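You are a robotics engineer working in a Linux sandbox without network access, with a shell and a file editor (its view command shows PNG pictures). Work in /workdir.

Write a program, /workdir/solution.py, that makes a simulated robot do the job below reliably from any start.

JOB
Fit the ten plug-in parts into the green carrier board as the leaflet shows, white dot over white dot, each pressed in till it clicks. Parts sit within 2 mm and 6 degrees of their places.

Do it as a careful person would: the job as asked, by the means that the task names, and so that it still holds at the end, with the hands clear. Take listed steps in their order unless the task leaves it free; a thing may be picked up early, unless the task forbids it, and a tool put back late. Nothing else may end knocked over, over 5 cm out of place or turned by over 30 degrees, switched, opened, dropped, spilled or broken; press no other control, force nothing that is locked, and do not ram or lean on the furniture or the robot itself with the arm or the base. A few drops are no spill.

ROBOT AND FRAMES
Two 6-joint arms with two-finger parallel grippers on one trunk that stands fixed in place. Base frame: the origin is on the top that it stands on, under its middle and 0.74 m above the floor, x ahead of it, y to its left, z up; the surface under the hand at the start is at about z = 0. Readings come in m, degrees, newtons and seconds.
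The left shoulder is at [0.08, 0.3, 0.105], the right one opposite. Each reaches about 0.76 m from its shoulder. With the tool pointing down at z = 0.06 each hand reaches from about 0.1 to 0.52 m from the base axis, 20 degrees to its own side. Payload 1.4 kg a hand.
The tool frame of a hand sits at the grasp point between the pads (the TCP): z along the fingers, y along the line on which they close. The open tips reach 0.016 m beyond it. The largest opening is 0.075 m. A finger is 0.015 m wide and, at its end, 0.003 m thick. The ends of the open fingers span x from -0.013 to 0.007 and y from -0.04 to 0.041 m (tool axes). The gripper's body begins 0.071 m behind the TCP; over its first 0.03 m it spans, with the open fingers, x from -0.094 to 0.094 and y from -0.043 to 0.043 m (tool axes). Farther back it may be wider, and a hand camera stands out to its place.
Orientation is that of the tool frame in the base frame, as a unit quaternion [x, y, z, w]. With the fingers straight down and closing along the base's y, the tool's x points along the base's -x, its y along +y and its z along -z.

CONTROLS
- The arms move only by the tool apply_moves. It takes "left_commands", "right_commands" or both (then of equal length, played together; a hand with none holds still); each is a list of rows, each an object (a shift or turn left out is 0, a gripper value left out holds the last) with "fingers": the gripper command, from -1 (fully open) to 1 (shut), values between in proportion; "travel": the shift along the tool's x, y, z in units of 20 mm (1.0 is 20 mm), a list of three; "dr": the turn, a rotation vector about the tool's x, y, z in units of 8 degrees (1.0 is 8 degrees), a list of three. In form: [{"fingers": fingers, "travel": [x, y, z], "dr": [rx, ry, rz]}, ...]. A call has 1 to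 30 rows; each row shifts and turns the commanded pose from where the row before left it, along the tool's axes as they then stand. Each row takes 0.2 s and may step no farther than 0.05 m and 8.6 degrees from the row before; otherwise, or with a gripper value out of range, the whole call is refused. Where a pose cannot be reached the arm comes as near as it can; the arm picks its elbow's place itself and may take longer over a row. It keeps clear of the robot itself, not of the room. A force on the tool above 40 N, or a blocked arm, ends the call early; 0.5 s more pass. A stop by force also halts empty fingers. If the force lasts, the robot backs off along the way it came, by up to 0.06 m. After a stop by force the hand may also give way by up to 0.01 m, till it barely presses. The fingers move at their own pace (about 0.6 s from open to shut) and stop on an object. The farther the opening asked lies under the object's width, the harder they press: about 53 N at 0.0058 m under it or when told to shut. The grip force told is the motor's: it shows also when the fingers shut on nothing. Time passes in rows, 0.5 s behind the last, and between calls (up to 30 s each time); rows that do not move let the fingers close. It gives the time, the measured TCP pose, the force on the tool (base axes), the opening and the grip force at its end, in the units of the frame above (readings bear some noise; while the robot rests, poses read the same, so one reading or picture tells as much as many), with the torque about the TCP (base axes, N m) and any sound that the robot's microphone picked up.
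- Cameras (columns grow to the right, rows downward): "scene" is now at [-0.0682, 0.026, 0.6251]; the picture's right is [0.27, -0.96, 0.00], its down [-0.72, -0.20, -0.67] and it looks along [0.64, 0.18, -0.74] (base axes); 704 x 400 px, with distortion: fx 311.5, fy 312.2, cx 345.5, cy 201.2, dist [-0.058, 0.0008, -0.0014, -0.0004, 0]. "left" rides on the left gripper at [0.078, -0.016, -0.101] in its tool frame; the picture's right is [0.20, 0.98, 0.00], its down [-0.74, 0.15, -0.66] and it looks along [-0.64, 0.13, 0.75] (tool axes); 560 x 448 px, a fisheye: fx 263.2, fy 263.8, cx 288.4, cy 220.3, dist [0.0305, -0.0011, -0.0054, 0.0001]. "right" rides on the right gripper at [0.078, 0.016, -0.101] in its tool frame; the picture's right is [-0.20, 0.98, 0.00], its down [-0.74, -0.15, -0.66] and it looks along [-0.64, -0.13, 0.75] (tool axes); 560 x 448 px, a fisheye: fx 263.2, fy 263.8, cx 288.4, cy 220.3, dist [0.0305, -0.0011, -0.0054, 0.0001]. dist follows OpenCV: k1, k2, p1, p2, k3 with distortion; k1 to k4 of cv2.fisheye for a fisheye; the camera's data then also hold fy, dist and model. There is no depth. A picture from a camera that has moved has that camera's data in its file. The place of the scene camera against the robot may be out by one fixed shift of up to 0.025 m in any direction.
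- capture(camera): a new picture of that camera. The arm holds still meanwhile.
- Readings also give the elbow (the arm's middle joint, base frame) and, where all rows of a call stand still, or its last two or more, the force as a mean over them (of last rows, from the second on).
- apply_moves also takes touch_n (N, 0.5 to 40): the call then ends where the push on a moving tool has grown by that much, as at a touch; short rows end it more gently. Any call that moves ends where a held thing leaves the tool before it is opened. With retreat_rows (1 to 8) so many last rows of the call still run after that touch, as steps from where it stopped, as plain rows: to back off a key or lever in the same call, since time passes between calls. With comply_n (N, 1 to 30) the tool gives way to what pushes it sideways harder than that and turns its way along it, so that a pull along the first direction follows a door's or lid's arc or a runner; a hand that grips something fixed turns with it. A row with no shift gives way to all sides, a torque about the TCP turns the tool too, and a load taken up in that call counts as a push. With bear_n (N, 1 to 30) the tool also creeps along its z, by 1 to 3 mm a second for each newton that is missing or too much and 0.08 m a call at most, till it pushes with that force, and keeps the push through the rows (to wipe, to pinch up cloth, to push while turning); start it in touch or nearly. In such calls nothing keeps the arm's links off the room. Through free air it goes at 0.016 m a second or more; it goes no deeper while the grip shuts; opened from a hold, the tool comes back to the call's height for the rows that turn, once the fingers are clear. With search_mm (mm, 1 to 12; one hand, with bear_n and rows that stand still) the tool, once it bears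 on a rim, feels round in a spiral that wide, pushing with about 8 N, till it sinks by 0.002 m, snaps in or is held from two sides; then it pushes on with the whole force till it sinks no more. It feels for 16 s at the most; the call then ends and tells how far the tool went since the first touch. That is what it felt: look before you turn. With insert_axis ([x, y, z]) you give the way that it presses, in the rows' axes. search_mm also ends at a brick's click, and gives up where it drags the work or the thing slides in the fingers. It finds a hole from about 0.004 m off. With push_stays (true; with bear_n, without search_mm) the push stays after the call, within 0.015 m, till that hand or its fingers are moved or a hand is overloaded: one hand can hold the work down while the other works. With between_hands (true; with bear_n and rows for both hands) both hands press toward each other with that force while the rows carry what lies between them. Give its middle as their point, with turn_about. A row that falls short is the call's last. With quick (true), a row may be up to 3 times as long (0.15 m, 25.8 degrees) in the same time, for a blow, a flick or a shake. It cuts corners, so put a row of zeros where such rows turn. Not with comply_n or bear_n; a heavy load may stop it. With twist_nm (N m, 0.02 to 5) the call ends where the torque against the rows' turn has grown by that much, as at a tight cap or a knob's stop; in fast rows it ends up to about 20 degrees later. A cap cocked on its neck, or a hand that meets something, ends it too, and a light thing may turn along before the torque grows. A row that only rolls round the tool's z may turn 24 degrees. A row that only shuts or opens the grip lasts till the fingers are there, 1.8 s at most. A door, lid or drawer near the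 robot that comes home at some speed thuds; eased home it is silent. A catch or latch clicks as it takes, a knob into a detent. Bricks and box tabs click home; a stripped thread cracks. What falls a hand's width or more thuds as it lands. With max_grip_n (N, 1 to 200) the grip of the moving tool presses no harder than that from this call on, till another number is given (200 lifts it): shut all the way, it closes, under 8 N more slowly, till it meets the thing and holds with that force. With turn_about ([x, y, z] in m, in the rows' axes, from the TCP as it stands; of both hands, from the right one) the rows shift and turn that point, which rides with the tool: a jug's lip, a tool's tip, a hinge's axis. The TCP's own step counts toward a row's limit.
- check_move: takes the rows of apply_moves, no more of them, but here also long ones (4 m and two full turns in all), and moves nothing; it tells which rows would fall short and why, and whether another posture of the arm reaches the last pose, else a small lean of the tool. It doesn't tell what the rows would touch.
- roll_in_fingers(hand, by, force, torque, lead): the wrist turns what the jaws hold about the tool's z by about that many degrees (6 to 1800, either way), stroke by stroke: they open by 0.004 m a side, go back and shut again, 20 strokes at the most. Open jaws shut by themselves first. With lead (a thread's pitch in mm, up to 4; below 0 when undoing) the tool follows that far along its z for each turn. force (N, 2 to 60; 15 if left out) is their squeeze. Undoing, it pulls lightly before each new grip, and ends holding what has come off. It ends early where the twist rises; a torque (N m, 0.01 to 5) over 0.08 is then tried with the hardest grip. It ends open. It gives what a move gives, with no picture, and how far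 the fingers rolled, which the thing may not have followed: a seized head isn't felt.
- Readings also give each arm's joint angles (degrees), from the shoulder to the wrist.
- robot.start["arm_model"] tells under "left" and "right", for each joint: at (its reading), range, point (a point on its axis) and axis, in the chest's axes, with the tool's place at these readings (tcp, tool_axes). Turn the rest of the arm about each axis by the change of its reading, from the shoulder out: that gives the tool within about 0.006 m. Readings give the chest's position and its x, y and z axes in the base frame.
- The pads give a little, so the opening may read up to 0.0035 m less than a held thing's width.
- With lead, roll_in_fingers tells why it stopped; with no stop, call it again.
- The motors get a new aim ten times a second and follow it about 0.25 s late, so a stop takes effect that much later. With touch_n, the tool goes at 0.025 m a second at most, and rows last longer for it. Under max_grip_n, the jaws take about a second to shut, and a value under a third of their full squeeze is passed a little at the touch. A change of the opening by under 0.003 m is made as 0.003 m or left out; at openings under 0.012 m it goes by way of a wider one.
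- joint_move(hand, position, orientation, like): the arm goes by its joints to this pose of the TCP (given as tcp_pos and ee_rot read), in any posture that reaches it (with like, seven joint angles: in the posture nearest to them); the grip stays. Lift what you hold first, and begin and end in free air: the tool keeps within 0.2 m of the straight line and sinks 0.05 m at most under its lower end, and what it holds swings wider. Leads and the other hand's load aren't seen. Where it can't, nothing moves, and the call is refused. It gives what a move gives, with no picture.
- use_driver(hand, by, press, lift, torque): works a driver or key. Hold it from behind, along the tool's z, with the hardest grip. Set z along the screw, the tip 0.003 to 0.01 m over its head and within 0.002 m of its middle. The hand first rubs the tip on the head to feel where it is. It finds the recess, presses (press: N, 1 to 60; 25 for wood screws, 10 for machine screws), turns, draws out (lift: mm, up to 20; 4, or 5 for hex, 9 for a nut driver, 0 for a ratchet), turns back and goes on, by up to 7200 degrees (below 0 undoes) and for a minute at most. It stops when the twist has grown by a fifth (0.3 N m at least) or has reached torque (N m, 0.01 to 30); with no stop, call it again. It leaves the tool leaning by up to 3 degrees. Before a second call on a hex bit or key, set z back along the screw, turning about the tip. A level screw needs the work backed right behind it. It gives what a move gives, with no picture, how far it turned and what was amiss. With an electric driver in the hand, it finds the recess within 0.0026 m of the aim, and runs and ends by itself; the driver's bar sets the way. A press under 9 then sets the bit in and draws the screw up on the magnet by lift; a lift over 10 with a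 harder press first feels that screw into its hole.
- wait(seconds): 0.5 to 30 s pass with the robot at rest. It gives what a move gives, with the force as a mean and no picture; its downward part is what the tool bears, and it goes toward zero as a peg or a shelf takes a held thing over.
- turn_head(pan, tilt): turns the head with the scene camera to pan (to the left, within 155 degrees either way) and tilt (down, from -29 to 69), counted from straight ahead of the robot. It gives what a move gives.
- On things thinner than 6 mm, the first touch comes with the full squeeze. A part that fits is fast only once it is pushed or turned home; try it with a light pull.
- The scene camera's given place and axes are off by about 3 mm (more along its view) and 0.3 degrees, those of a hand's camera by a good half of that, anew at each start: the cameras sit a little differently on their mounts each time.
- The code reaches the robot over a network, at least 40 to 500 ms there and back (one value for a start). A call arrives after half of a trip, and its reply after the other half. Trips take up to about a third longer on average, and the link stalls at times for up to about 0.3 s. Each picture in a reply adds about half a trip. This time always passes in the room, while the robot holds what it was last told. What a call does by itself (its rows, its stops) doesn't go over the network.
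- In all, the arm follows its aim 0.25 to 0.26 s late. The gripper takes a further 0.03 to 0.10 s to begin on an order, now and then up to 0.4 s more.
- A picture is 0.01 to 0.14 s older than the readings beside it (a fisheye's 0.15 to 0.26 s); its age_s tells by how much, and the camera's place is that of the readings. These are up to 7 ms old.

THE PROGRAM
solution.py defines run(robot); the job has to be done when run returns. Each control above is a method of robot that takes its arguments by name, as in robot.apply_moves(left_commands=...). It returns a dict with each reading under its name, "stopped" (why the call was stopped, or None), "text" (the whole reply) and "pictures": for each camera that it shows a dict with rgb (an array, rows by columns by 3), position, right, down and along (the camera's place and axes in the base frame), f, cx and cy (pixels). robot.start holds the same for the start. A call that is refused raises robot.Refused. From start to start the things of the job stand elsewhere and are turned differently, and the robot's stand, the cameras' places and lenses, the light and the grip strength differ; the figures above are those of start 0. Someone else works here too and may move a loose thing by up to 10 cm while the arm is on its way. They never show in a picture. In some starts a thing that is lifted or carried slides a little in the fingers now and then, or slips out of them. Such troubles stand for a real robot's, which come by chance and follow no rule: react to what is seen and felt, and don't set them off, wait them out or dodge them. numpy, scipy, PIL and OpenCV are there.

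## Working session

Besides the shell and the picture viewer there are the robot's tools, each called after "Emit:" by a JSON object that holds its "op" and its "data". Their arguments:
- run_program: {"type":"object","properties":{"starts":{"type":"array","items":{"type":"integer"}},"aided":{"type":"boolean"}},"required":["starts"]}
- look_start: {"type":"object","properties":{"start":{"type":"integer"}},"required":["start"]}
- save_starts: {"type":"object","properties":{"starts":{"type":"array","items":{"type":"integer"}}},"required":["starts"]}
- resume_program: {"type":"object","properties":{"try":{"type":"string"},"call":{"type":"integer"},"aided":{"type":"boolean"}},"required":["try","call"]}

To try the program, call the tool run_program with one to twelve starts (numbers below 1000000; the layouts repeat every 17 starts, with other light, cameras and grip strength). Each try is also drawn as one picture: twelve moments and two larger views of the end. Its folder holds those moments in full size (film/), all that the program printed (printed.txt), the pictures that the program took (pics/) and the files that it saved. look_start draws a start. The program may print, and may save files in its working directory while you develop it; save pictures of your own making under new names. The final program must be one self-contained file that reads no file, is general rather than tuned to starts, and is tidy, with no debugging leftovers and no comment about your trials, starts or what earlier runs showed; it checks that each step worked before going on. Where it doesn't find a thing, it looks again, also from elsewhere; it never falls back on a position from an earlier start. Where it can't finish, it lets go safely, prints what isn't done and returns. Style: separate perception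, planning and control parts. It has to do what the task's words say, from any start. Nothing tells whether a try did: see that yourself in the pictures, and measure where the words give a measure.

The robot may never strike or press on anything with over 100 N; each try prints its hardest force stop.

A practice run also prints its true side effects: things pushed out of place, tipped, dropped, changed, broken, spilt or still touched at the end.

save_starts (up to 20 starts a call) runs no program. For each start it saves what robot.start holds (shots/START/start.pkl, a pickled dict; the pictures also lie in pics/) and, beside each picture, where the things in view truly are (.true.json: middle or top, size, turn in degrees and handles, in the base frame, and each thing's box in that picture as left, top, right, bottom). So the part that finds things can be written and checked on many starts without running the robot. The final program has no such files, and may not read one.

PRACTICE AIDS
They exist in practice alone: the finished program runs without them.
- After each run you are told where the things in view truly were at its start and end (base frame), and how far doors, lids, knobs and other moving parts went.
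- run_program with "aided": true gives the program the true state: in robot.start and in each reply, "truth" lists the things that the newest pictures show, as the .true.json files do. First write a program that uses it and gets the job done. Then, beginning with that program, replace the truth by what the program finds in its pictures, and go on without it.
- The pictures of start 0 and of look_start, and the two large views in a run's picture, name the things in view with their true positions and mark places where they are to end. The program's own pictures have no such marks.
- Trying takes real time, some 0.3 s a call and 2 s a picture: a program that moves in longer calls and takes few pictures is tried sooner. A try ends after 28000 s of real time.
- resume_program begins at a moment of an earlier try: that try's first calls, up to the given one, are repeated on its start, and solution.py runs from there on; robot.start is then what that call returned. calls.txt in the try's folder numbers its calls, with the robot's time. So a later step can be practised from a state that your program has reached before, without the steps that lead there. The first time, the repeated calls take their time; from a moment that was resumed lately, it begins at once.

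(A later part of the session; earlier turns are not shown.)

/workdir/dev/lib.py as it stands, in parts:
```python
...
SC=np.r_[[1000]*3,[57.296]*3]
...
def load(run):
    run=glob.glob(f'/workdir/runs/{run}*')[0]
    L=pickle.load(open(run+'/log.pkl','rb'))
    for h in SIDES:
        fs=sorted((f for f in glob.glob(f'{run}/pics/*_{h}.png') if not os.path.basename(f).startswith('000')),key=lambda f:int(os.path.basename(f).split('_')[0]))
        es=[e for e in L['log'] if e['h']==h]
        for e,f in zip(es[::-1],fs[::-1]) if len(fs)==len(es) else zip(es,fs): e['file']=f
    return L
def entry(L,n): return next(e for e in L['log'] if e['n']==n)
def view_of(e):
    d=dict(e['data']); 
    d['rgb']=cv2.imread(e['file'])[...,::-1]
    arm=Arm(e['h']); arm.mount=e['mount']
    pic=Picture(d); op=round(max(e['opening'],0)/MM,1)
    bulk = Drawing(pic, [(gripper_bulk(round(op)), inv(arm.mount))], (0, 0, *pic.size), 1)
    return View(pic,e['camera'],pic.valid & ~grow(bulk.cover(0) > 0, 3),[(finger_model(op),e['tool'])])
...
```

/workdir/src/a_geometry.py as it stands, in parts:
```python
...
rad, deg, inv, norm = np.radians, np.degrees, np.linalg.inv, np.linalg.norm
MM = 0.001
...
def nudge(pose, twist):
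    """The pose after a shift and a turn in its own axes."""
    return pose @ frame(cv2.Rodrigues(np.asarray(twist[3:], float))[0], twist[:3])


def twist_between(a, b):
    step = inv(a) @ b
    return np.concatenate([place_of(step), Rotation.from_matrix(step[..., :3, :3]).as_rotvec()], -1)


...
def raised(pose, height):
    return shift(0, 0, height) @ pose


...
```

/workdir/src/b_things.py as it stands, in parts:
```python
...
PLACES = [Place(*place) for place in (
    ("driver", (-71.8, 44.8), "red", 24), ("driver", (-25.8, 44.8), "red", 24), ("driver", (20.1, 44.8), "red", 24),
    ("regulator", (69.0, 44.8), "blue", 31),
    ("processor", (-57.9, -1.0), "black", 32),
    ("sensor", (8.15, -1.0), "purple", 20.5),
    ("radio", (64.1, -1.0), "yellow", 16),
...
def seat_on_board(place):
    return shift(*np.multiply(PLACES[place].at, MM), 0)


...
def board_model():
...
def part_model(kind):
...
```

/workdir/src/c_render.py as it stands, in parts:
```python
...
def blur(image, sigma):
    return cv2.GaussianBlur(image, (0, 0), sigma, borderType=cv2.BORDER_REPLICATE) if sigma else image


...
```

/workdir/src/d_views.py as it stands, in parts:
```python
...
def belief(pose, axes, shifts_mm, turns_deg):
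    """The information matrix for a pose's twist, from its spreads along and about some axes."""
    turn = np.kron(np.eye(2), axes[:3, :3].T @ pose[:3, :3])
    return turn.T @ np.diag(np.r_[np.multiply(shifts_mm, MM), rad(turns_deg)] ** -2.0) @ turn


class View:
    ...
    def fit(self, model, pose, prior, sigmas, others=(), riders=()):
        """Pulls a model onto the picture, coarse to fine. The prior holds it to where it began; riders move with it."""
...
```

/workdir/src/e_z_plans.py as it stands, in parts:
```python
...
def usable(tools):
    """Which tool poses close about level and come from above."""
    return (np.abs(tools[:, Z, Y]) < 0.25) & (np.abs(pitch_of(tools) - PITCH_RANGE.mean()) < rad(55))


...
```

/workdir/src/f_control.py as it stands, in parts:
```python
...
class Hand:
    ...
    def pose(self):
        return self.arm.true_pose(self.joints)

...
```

View /workdir/tmp/ov.png

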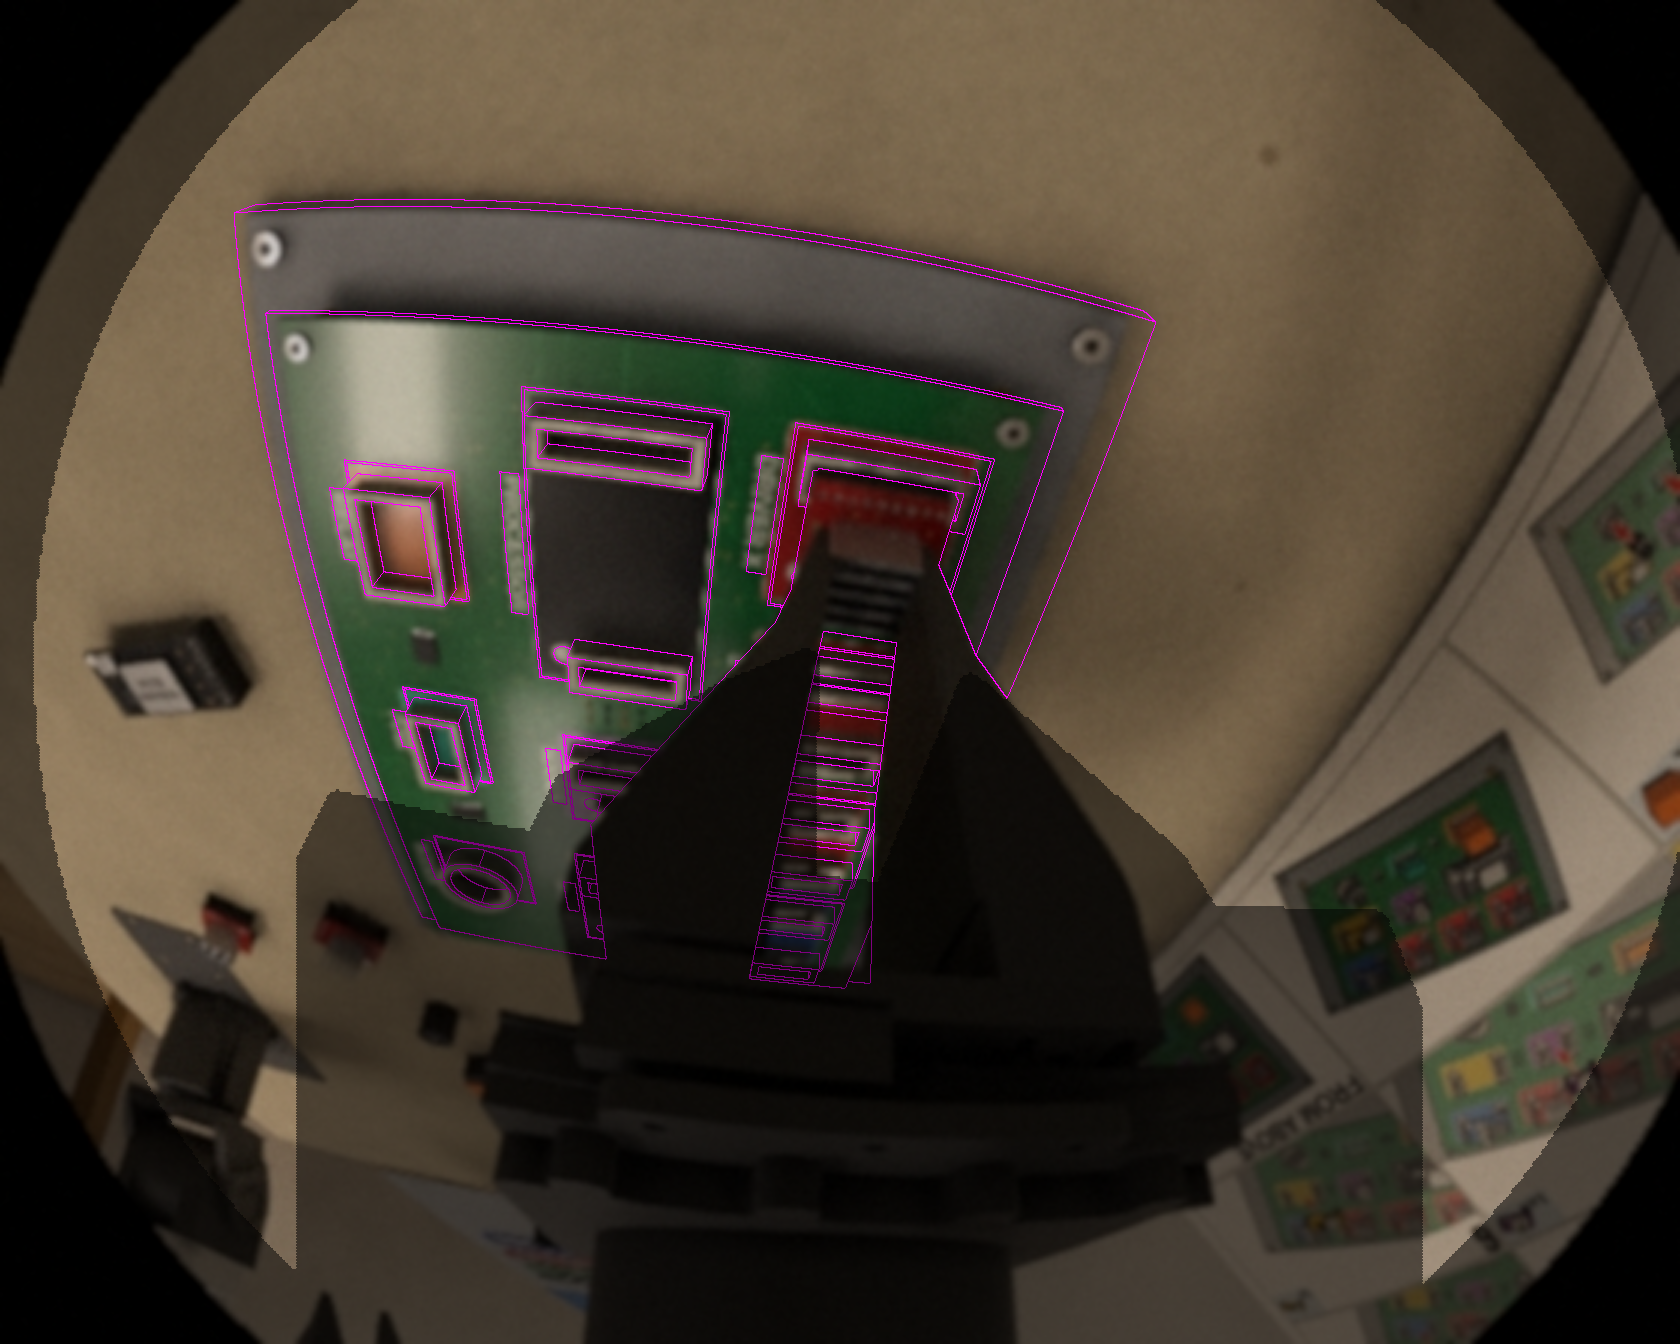

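```bash
cd /workdir; cat > dev/t24.py <<'E'
from lib import *
L=load('015')
for n in (206,247,409):
    e=entry(L,n); v=view_of(e); B=e['board']; oth=[(part_model(e['kind']),e['pose'])]
    print(n,e['data'].keys() if n==206 else '', e['data']['f'],e['data']['cx'],e['data']['cy'],e['data']['dist'])
    loose=belief(B,B,[30]*3,[6]*3)
    for sig in (4,2.5,1.5,1):
        p=B
        out=[]
        for it in range(6):
            f=v.fit(board_model(),p,loose,(sig,),oth); p=f.pose
        print('  ',sig,round(f.agreement,3),(twist_between(B,p)*SC).round(1))
    for dz in (-4,-8):
        f=v.fit(board_model(),raised(B,dz*MM),loose,(4,2.5,2.5,1.5,1.5,1,1),oth); print('  dz',dz,round(f.agreement,3),(twist_between(B,f.pose)*SC).round(1))
E
python dev/t24.py
```

```text
206 dict_keys(['position', 'right', 'down', 'along', 'f', 'cx', 'cy', 'fy', 'dist', 'model', 'age_s']) 263.2 288.4 220.3 [ 0.03  -0.001 -0.005  0.   ]
   4 0.402 [-3.1  0.6  6.   3.4 -0.9  0.7]
   2.5 0.501 [-1.2  0.2  1.6  0.4  0.4  0.3]
   1.5 0.766 [-0.  -0.2 -2.9 -0.6  1.7 -0.1]
   1 0.783 [ 0.4 -0.7 -2.7 -1.5  1.1 -0.3]
  dz -4 0.764 [ 0.2 -0.2 -1.  -0.5  0.4 -0.1]
  dz -8 0.766 [ 0.1 -0.1 -0.9 -0.4  0.3 -0.1]
247  263.2 288.4 220.3 [ 0.03  -0.001 -0.005  0.   ]
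   4 0.436 [-2.1 -1.   0.7  1.6 -0.7 -0.1]
   2.5 0.504 [-0.7 -0.3  0.5  0.3 -0.2 -0. ]
   1.5 0.723 [-0.2  0.2  0.1 -0.   0.2  0. ]
   1 0.733 [ 0.1  0.1 -0.1 -0.2  0.1 -0.1]
  dz -4 0.734 [ 0.   0.1  0.  -0.1 -0.  -0. ]
  dz -8 0.728 [-0.   0.2  0.  -0.1  0.   0. ]
409  263.2 288.4 220.3 [ 0.03  -0.001 -0.005  0.   ]
   4 0.769 [-0.2 -0.3  0.  -0.4 -0.4  0. ]
   2.5 0.783 [-0.1 -0.   0.  -0.1 -0.2  0. ]
   1.5 0.887 [ 0.1 -0.1  0.1 -0.  -0.1 -0. ]
   1 0.875 [ 0.  0. -0. -0.  0. -0.]
  dz -4 0.872 [ 0.  0. -0.  0.  0. -0.]
  dz -8 0.875 [ 0.  -0.   0.1  0.  -0.  -0. ]
```

```bash
cd /workdir; cat > dev/t25.py <<'E'
from lib import *
import lib
L=load('015'); L2=load('012')
ES=[entry(L,n) for n in (55,77,206,225,247,302,409,460)]+[entry(L2,n) for n in (80,104,277,299)]
old_bp=lib.band_pass
def make(norm_w,floor,gamma):
    def bp(image,usable,sigma):
        x=old_bp(np.maximum(image,0.01)**gamma if gamma!=1 else image,usable,sigma)
        if not norm_w: return x
        w=usable.astype(np.float32); s=norm_w+2*sigma
        en=blur((x*x).sum(-1)*w,s)/(blur(w,s)+1e-4)
        return x*(0.1/np.sqrt(en+floor**2))[...,None]
    return bp
def test(name,sig):
    rng=np.random.default_rng(0); res=[]; t=time.time()
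    for e in ES:
        v=view_of(e); B=e['board']; oth=[(part_model(e['kind']),e['pose'])]; loc=inv(B)@e['seat']
        rid=[(part_model(PLACES[p].kind),seat_on_board(p)) for p in e['seated']]
        ps=[];ag=[]
        for k in range(3):
            g=nudge(B,rng.normal(size=6)*np.r_[[3*MM]*3,[rad(1)]*3])
            f=v.fit(board_model(),g,belief(g,g,[30]*3,[6]*3),sig,oth,rid)
            ps.append(twist_between(e['seat'],f.pose@loc)*SC); ag.append(f.agreement)
        ps=np.array(ps); res.append((np.abs(ps-np.median(ps,0))[:,:3].max(),np.mean(ag),*np.median(ps,0)))
    res=np.array(res); print(name,sig,'spread',res[:,0].round(1),'agr',res[:,1].round(2),f'{(time.time()-t)/36:.2f}s')
    print('    206',res[2,2:].round(1),'247',res[4,2:].round(1),'409',res[6,2:].round(1),'299',res[11,2:].round(1),flush=True)
for nw,fl,g in eval(sys.argv[1]):
    lib.band_pass=make(nw,fl,g)
    for sig in eval(sys.argv[2]): test((nw,fl,g),sig)
E
python dev/t25.py "[(0,0,1),(4,0.03,1)]" "[(4,2.5,1.5,1),(4,2.5,1.9,1.5,1,1)]" & python dev/t25.py "[(4,0.015,1),(2,0.02,0.6)]" "[(4,2.5,1.5,1),(4,2.5,1.9,1.5,1,1)]"; wait
```

```text
(0, 0, 1) (4, 2.5, 1.5, 1) spread [0.6 0.1 1.3 0.1 0.5 0.1 0.1 0.1 0.  0.  0.  0. ] agr [0.73 0.77 0.73 0.77 0.73 0.74 0.92 0.93 0.95 0.95 0.93 0.93] 0.25s
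    206 [-0.  -0.1  0.   0.1 -0.1  0.1] 247 [-0.   0.1  0.1 -0.   0.  -0. ] 409 [ 0.  0.  0.  0.  0. -0.] 299 [ 0.  0. -0.  0. -0. -0.]
(4, 0.015, 1) (4, 2.5, 1.5, 1) spread [0.2 0.2 1.5 0.1 0.1 0.  0.  0.  0.  0.  0.  0. ] agr [0.71 0.73 0.69 0.71 0.68 0.69 0.85 0.87 0.92 0.91 0.86 0.86] 0.29s
    206 [ 0.7 -0.5 -2.7 -1.8  0.7 -0.4] 247 [ 0.1 -0.  -0.2 -0.6 -0.3 -0.2] 409 [ 0.  -0.1 -0.1  0.  -0.   0. ] 299 [-0.   0.  -0.1  0.  -0.  -0. ]
(0, 0, 1) (4, 2.5, 1.9, 1.5, 1, 1) spread [0.3 0.2 1.4 0.1 0.  0.  0.1 0.  0.  0.  0.  0. ] agr [0.77 0.79 0.76 0.78 0.74 0.75 0.92 0.93 0.95 0.95 0.93 0.93] 0.37s
    206 [ 0.3 -0.  -1.  -0.5  0.5 -0.1] 247 [ 0.1  0.1 -0.  -0.1  0.1 -0.1] 409 [-0.  0.  0.  0. -0. -0.] 299 [-0.  0.  0.  0.  0. -0.]
(4, 0.015, 1) (4, 2.5, 1.9, 1.5, 1, 1) spread [0.1 0.1 0.4 0.  0.1 0.  0.  0.  0.  0.  0.  0. ] agr [0.74 0.75 0.73 0.71 0.68 0.69 0.85 0.86 0.92 0.92 0.86 0.86] 0.46s
    206 [ 0.8 -0.5 -2.9 -1.9  0.9 -0.4] 247 [ 0.1  0.  -0.3 -0.8 -0.3 -0.2] 409 [ 0.  -0.1 -0.1  0.  -0.   0. ] 299 [-0.   0.  -0.1  0.  -0.  -0. ]
(4, 0.03, 1) (4, 2.5, 1.5, 1) spread [0.2 0.1 1.4 0.  0.1 0.1 0.1 0.1 0.  0.  0.  0. ] agr [0.71 0.74 0.7  0.71 0.68 0.69 0.86 0.87 0.93 0.92 0.87 0.86] 0.29s
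    206 [ 0.7 -0.5 -2.7 -1.9  0.8 -0.4] 247 [ 0.1  0.  -0.2 -0.6 -0.3 -0.2] 409 [ 0.  -0.1 -0.1  0.  -0.  -0. ] 299 [ 0.   0.  -0.1  0.  -0.  -0. ]
(2, 0.02, 0.6) (4, 2.5, 1.5, 1) spread [0.3 0.  1.1 0.1 0.1 0.  0.  0.1 0.  0.  0.  0. ] agr [0.74 0.75 0.72 0.76 0.72 0.73 0.88 0.89 0.92 0.92 0.86 0.86] 0.29s
    206 [ 0.8 -0.6 -3.  -2.   0.7 -0.4] 247 [ 0.2  0.  -0.3 -0.7 -0.3 -0.3] 409 [ 0.1 -0.3 -0.3  0.  -0.1  0. ] 299 [ 0.   0.1 -0.1  0.1 -0.  -0. ]
(4, 0.03, 1) (4, 2.5, 1.9, 1.5, 1, 1) spread [0.  0.1 0.3 0.  0.  0.  0.1 0.  0.  0.  0.  0. ] agr [0.74 0.75 0.73 0.72 0.69 0.69 0.86 0.87 0.92 0.92 0.87 0.86] 0.47s
    206 [ 0.8 -0.4 -2.9 -1.9  0.9 -0.4] 247 [ 0.1  0.  -0.2 -0.7 -0.3 -0.2] 409 [ 0.  -0.1 -0.1  0.  -0.   0. ] 299 [ 0.   0.  -0.   0.1 -0.  -0. ]
(2, 0.02, 0.6) (4, 2.5, 1.9, 1.5, 1, 1) spread [0.1 0.  0.1 0.1 0.  0.  0.1 0.  0.  0.  0.  0. ] agr [0.76 0.76 0.74 0.76 0.72 0.73 0.88 0.89 0.92 0.92 0.86 0.86] 0.46s
    206 [ 0.9 -0.6 -3.1 -2.1  0.8 -0.5] 247 [ 0.2  0.  -0.3 -0.8 -0.3 -0.3] 409 [ 0.  -0.3 -0.4  0.  -0.1  0. ] 299 [-0.   0.1 -0.1  0.1 -0.  -0. ]
```

```bash
cd /workdir; ls; wc -l src/*.py; cat build.py; cat src/0_head.py src/a_geometry.py src/a_kinematics.py src/b_solids.py
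```

```text
build.py
dev
old
pics
runs
shots
solution.py
src
start0
tmp
   14 src/0_head.py
   74 src/a_geometry.py
   77 src/a_kinematics.py
   77 src/b_solids.py
  171 src/b_things.py
  254 src/c_render.py
  191 src/d_views.py
  147 src/d_z_finding.py
  128 src/e_room.py
  206 src/e_z_plans.py
  134 src/f_control.py
  356 src/g_job.py
 1829 total
import glob, re, sys
parts=[open(f).read().strip('\n') for f in sorted(glob.glob('/workdir/src/*.py'))]
text='\n\n\n'.join(parts)+'\n'
out='/workdir/solution.py'
if sys.argv[1]=='final':
    text=''.join(l for l in text.splitlines(True) if not l.rstrip().endswith('# DEBUG')).replace("except Setback as setback:","except Setback:")
    out=sys.argv[2] if len(sys.argv)>2 else out
else:
    text='import os; os.environ.setdefault("OPENBLAS_NUM_THREADS","1")\n'+text+open('/workdir/dev/debug.py').read()
    if len(sys.argv)>2: text+='\n'+open(sys.argv[2]).read()
open(out,'w').write(text)
compile(text,'solution','exec'); print(len(text.splitlines()),'lines')
"""Fits the ten plug-in parts into the green carrier board."""

import itertools
import re
from collections import namedtuple
from contextlib import suppress
from functools import cached_property, lru_cache

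import cv2
import numpy as np
from scipy import sparse
from scipy.optimize import least_squares
from scipy.spatial import ConvexHull
from scipy.spatial.transform import Rotation
# =============================================================================
# GEOMETRY
# =============================================================================

rad, deg, inv, norm = np.radians, np.degrees, np.linalg.inv, np.linalg.norm
MM = 0.001
X, Y, Z = range(3)
UP = np.array([0.0, 0.0, 1.0])


def frame(rotation=np.eye(3), at=(0, 0, 0)):
    pose = np.eye(4)
    pose[:3, :3], pose[:3, 3] = rotation, at
    return pose


def shift(x, y, z):
    return frame(at=(x, y, z))


def spin(axis, angle, at=(0, 0, 0)):
    """A frame turned about one of the axes; many frames for many angles."""
    pose = np.zeros(np.shape(angle) + (4, 4))
    i, j = (axis + 1) % 3, (axis + 2) % 3
    pose[..., axis, axis] = pose[..., 3, 3] = 1
    pose[..., i, i] = pose[..., j, j] = np.cos(angle)
    pose[..., j, i], pose[..., i, j], pose[..., :3, 3] = np.sin(angle), -np.sin(angle), at
    return pose


def place_of(pose):
    return pose[..., :3, 3]


def carry(pose, points):
    """Points taken from a frame into its parent; one set of them for each of many frames."""
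    offset = place_of(pose) if pose.ndim == 2 else place_of(pose)[..., None, :]
    return np.asarray(points, float) @ np.swapaxes(pose[..., :3, :3], -1, -2) + offset


def nudge(pose, twist):
    """The pose after a shift and a turn in its own axes."""
    return pose @ frame(cv2.Rodrigues(np.asarray(twist[3:], float))[0], twist[:3])


def twist_between(a, b):
    step = inv(a) @ b
    return np.concatenate([place_of(step), Rotation.from_matrix(step[..., :3, :3]).as_rotvec()], -1)


def blend(a, b, share):
    return nudge(a, twist_between(a, b) * share)


def gap_between(a, b):
    """The distance and the angle between two poses."""
    twist = twist_between(a, b)
    return norm(twist[:3]), norm(twist[3:])


def raised(pose, height):
    return shift(0, 0, height) @ pose


def heading(pose):
    return np.arctan2(pose[1, 0], pose[0, 0])


def unit(vector):
    return np.asarray(vector, float) / norm(vector)


def span(a, b, spacing):
    return np.linspace(a, b, 2 + int(norm(np.subtract(a, b)) / spacing))
# =============================================================================
# MODELS: the arms
# =============================================================================

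SIDES = {"left": -1, "right": 1}
JOINT_LIMITS = rad([[-148, 173], [-88, 118], [2, 175], [-88, 88], [2, 178], [-118, 118]])
UPPER_ARM, FOREARM, ELBOW_BEND = 0.264, np.hypot(0.06, 0.245), np.arctan2(0.06, 0.245)
WRIST_TO_TCP = np.array([0.044, 0.0, 0.1663])
TIP = 0.0163              # how far the fingertips reach beyond the TCP
FULL_OPENING = 0.075


def tool_at(at, yaw, pitch=0.0):
    """Fingers down, the camera on the side away from yaw; a pitch above 0 lowers the camera."""
    return spin(Z, yaw, at) @ spin(Y, np.pi - pitch)


def pitch_of(tool):
    return np.arctan2(-tool[..., Z, X], -tool[..., Z, Z])


class Arm:
    """One arm's kinematics. 'Read' poses are those that the robot reckons, 'true' ones are calibrated."""

    def __init__(self, name):
        self.name, self.side = name, SIDES[name]
        self.foot = np.array([0.06, -0.3 * self.side, 0.105])
        right = unit([-self.side * 0.203, 0.979, 0])
        along = unit(np.cross(right, np.cross([-0.643, -self.side * 0.133, 0.754], right)))
        self.mount = frame(np.array([right, np.cross(along, right), along]).T, (0.078, self.side * 0.016, -0.101))
        self.joint_errors, self.tool_error = np.zeros(6), np.eye(4)

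    def links(self, joints):
        """The frames of the shoulder, the elbow, the two wrist joints and the tool."""
        q = np.moveaxis(joints, -1, 0)
        shoulder = spin(Z, self.side * q[0], self.foot) @ spin(Y, q[1], (0.02, 0, 0))
        elbow = shoulder @ spin(Y, q[2], (0, 0, UPPER_ARM))
        wrist = elbow @ spin(Y, q[3], (-0.06, 0, 0.245))
        roll = wrist @ spin(X, self.side * (q[4] - np.pi / 2), (0, 0, 0.074)) @ spin(Z, self.side * q[5])
        return shoulder, elbow, wrist, roll, roll @ shift(*WRIST_TO_TCP)

    def read_pose(self, joints):
        return self.links(joints)[-1]

    def true_pose(self, joints):
        return self.read_pose(joints + self.joint_errors) @ self.tool_error

    def read_joints(self, pose):
        """The joint angles for a read pose, whatever their limits; NaN where it is too far."""
        x, y, z = np.moveaxis(place_of(pose) - pose[..., :3, :3] @ WRIST_TO_TCP - self.foot, -1, 0)
        yaw = np.arctan2(y, x)
        turn = spin(Z, -yaw) @ pose
        pitch = np.arctan2(turn[..., X, Z], turn[..., Z, Z]) % (2 * np.pi)
        out, up = np.hypot(x, y) - 0.02 - 0.074 * np.sin(pitch), z - 0.074 * np.cos(pitch)
        cosine = (out ** 2 + up ** 2 - UPPER_ARM ** 2 - FOREARM ** 2) / (2 * UPPER_ARM * FOREARM)
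        bend = np.arccos(np.where(np.abs(cosine) < 0.97, cosine, np.nan))
        shoulder = np.arctan2(out, up) - np.arctan2(FOREARM * np.sin(bend), UPPER_ARM + FOREARM * cosine)
        return np.stack([self.side * yaw, shoulder, bend + ELBOW_BEND, pitch - shoulder - bend - ELBOW_BEND,
                         np.pi / 2 - self.side * np.arcsin(np.clip(turn[..., Y, Z], -1, 1)),
                         self.side * np.arctan2(turn[..., Y, X], turn[..., Y, Y])], -1)

    def joints_for(self, pose):
        """The joint readings at which the tool truly has this pose."""
        return self.read_joints(pose @ inv(self.tool_error)) - self.joint_errors

    def posture(self, swing, reach, height, roll=0.0):
        """Joint angles with the fingers about down, at some reach from the arm's foot."""
        joints = self.read_joints(tool_at((self.foot[X] + reach, self.foot[Y], height), 0))
        return within_limits(joints + (swing, 0, 0, 0, 0, roll))


def limit_margin(joints):
    return np.nan_to_num(np.minimum(joints - JOINT_LIMITS[:, 0], JOINT_LIMITS[:, 1] - joints).min(-1), nan=-1.0)


def within_limits(joints, margin=rad(2)):
    return np.clip(joints, JOINT_LIMITS[:, 0] + margin, JOINT_LIMITS[:, 1] - margin)
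# =============================================================================
# MODELS: the shapes of the board, the parts and the fingers (sizes in mm)
# =============================================================================

class Solid:
    """A convex body given by its planes, perhaps with a convex hollow that is open at the top."""

    def __init__(self, planes, faces, low, high):
        self.planes, self.faces = np.asarray(planes, float), np.asarray(faces, np.int16)
        self.low, self.high = np.asarray(low, float), np.asarray(high, float)
        self.hollow = None


class Model:
    """Solids whose faces have an expected colour, relative to that of the table."""

    def __init__(self):
        self.solids, self.tags, self._colours = [], {}, []

    def _face(self, tag, colour):
        if tag not in self.tags:
            self.tags[tag] = len(self._colours)
            self._colours.append(colour)
        return self.tags[tag]

    def _prism(self, name, material, normals, offsets, sides, z, low, high):
        top, side = (np.array(c) for c in MATERIALS[material])
        planes = [(*n, 0, d * MM) for n, d in zip(normals, offsets)] + [(0, 0, 1, z[1] * MM), (0, 0, -1, -z[0] * MM)]
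        if z[1] - z[0] < 0.3:
            faces = [self._face((name, material, "top"), top)] * len(planes)
        else:
            faces = [self._face((name, material, s), side) for s in sides]
            faces += [self._face((name, material, "top"), top), self._face((name, material, "foot"), side)]
        return Solid(planes, faces, np.r_[low, z[0]] * MM, np.r_[high, z[1]] * MM)

    def _block(self, name, material, at, size, z):
        low, high = np.subtract(at, np.divide(size, 2)), np.add(at, np.divide(size, 2))
        return self._prism(name, material, [(1, 0), (-1, 0), (0, 1), (0, -1)],
                           [high[0], -low[0], high[1], -low[1]], ["+x", "-x", "+y", "-y"], z, low, high)

    def _disc(self, name, material, at, radius, z):
        count = 20 if radius > 4 else 10
        angles = np.arange(count) * 2 * np.pi / count
        normals = np.c_[np.cos(angles), np.sin(angles)]
        offsets = normals @ at + radius * (1 - 1.6 / count ** 2)
        sides = [i * 4 // count for i in range(count)]
        return self._prism(name, material, normals, offsets, sides, z, np.subtract(at, radius), np.add(at, radius))

    def _shape(self, name, material, at, size, z):
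        return (self._block if np.ndim(size) else self._disc)(name, material, at, size, z)

    def add(self, name, material, at, size, z):
        """A block (size: length and width) or an upright cylinder (size: radius) between two heights."""
        self.solids.append(self._shape(name, material, at, size, z))
        return self

    def hollow(self, name, lining, floor, at, size, bottom):
        """Hollows out the last solid from its top down to the given height."""
        outer = self.solids[-1]
        outer.hollow = self._shape(name, lining, at, size, (bottom, outer.high[2] / MM + 0.01))
        outer.hollow.faces[-1] = self._face((name, floor, "floor"), np.array(MATERIALS[floor][0]))

    def add_hull(self, name, material, corners):
        corners = np.asarray(corners, float) * MM
        planes = np.unique(ConvexHull(corners).equations.round(7), axis=0) * (1, 1, 1, -1)
        faces = [self._face((name, material, int(np.argmax(np.r_[p[:3], -p[:3]]))), np.array(MATERIALS[material][1]))
                 for p in planes]
        self.solids.append(Solid(planes, faces, corners.min(0), corners.max(0)))
        return self

    def done(self):
        grid = np.array(list(itertools.product((0, 0.25, 0.5, 0.75, 1), (0, 0.25, 0.5, 0.75, 1), (0, 1))))
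        self.probes = np.array([s.low + grid * (s.high - s.low) for s in self.solids])
        self.colours = np.array(self._colours, np.float32)
        self.low, self.high = self.probes.min((0, 1)), self.probes.max((0, 1))
        self.middle, self.outline = (self.low + self.high) / 2, self.low + grid * (self.high - self.low)
        return self
```

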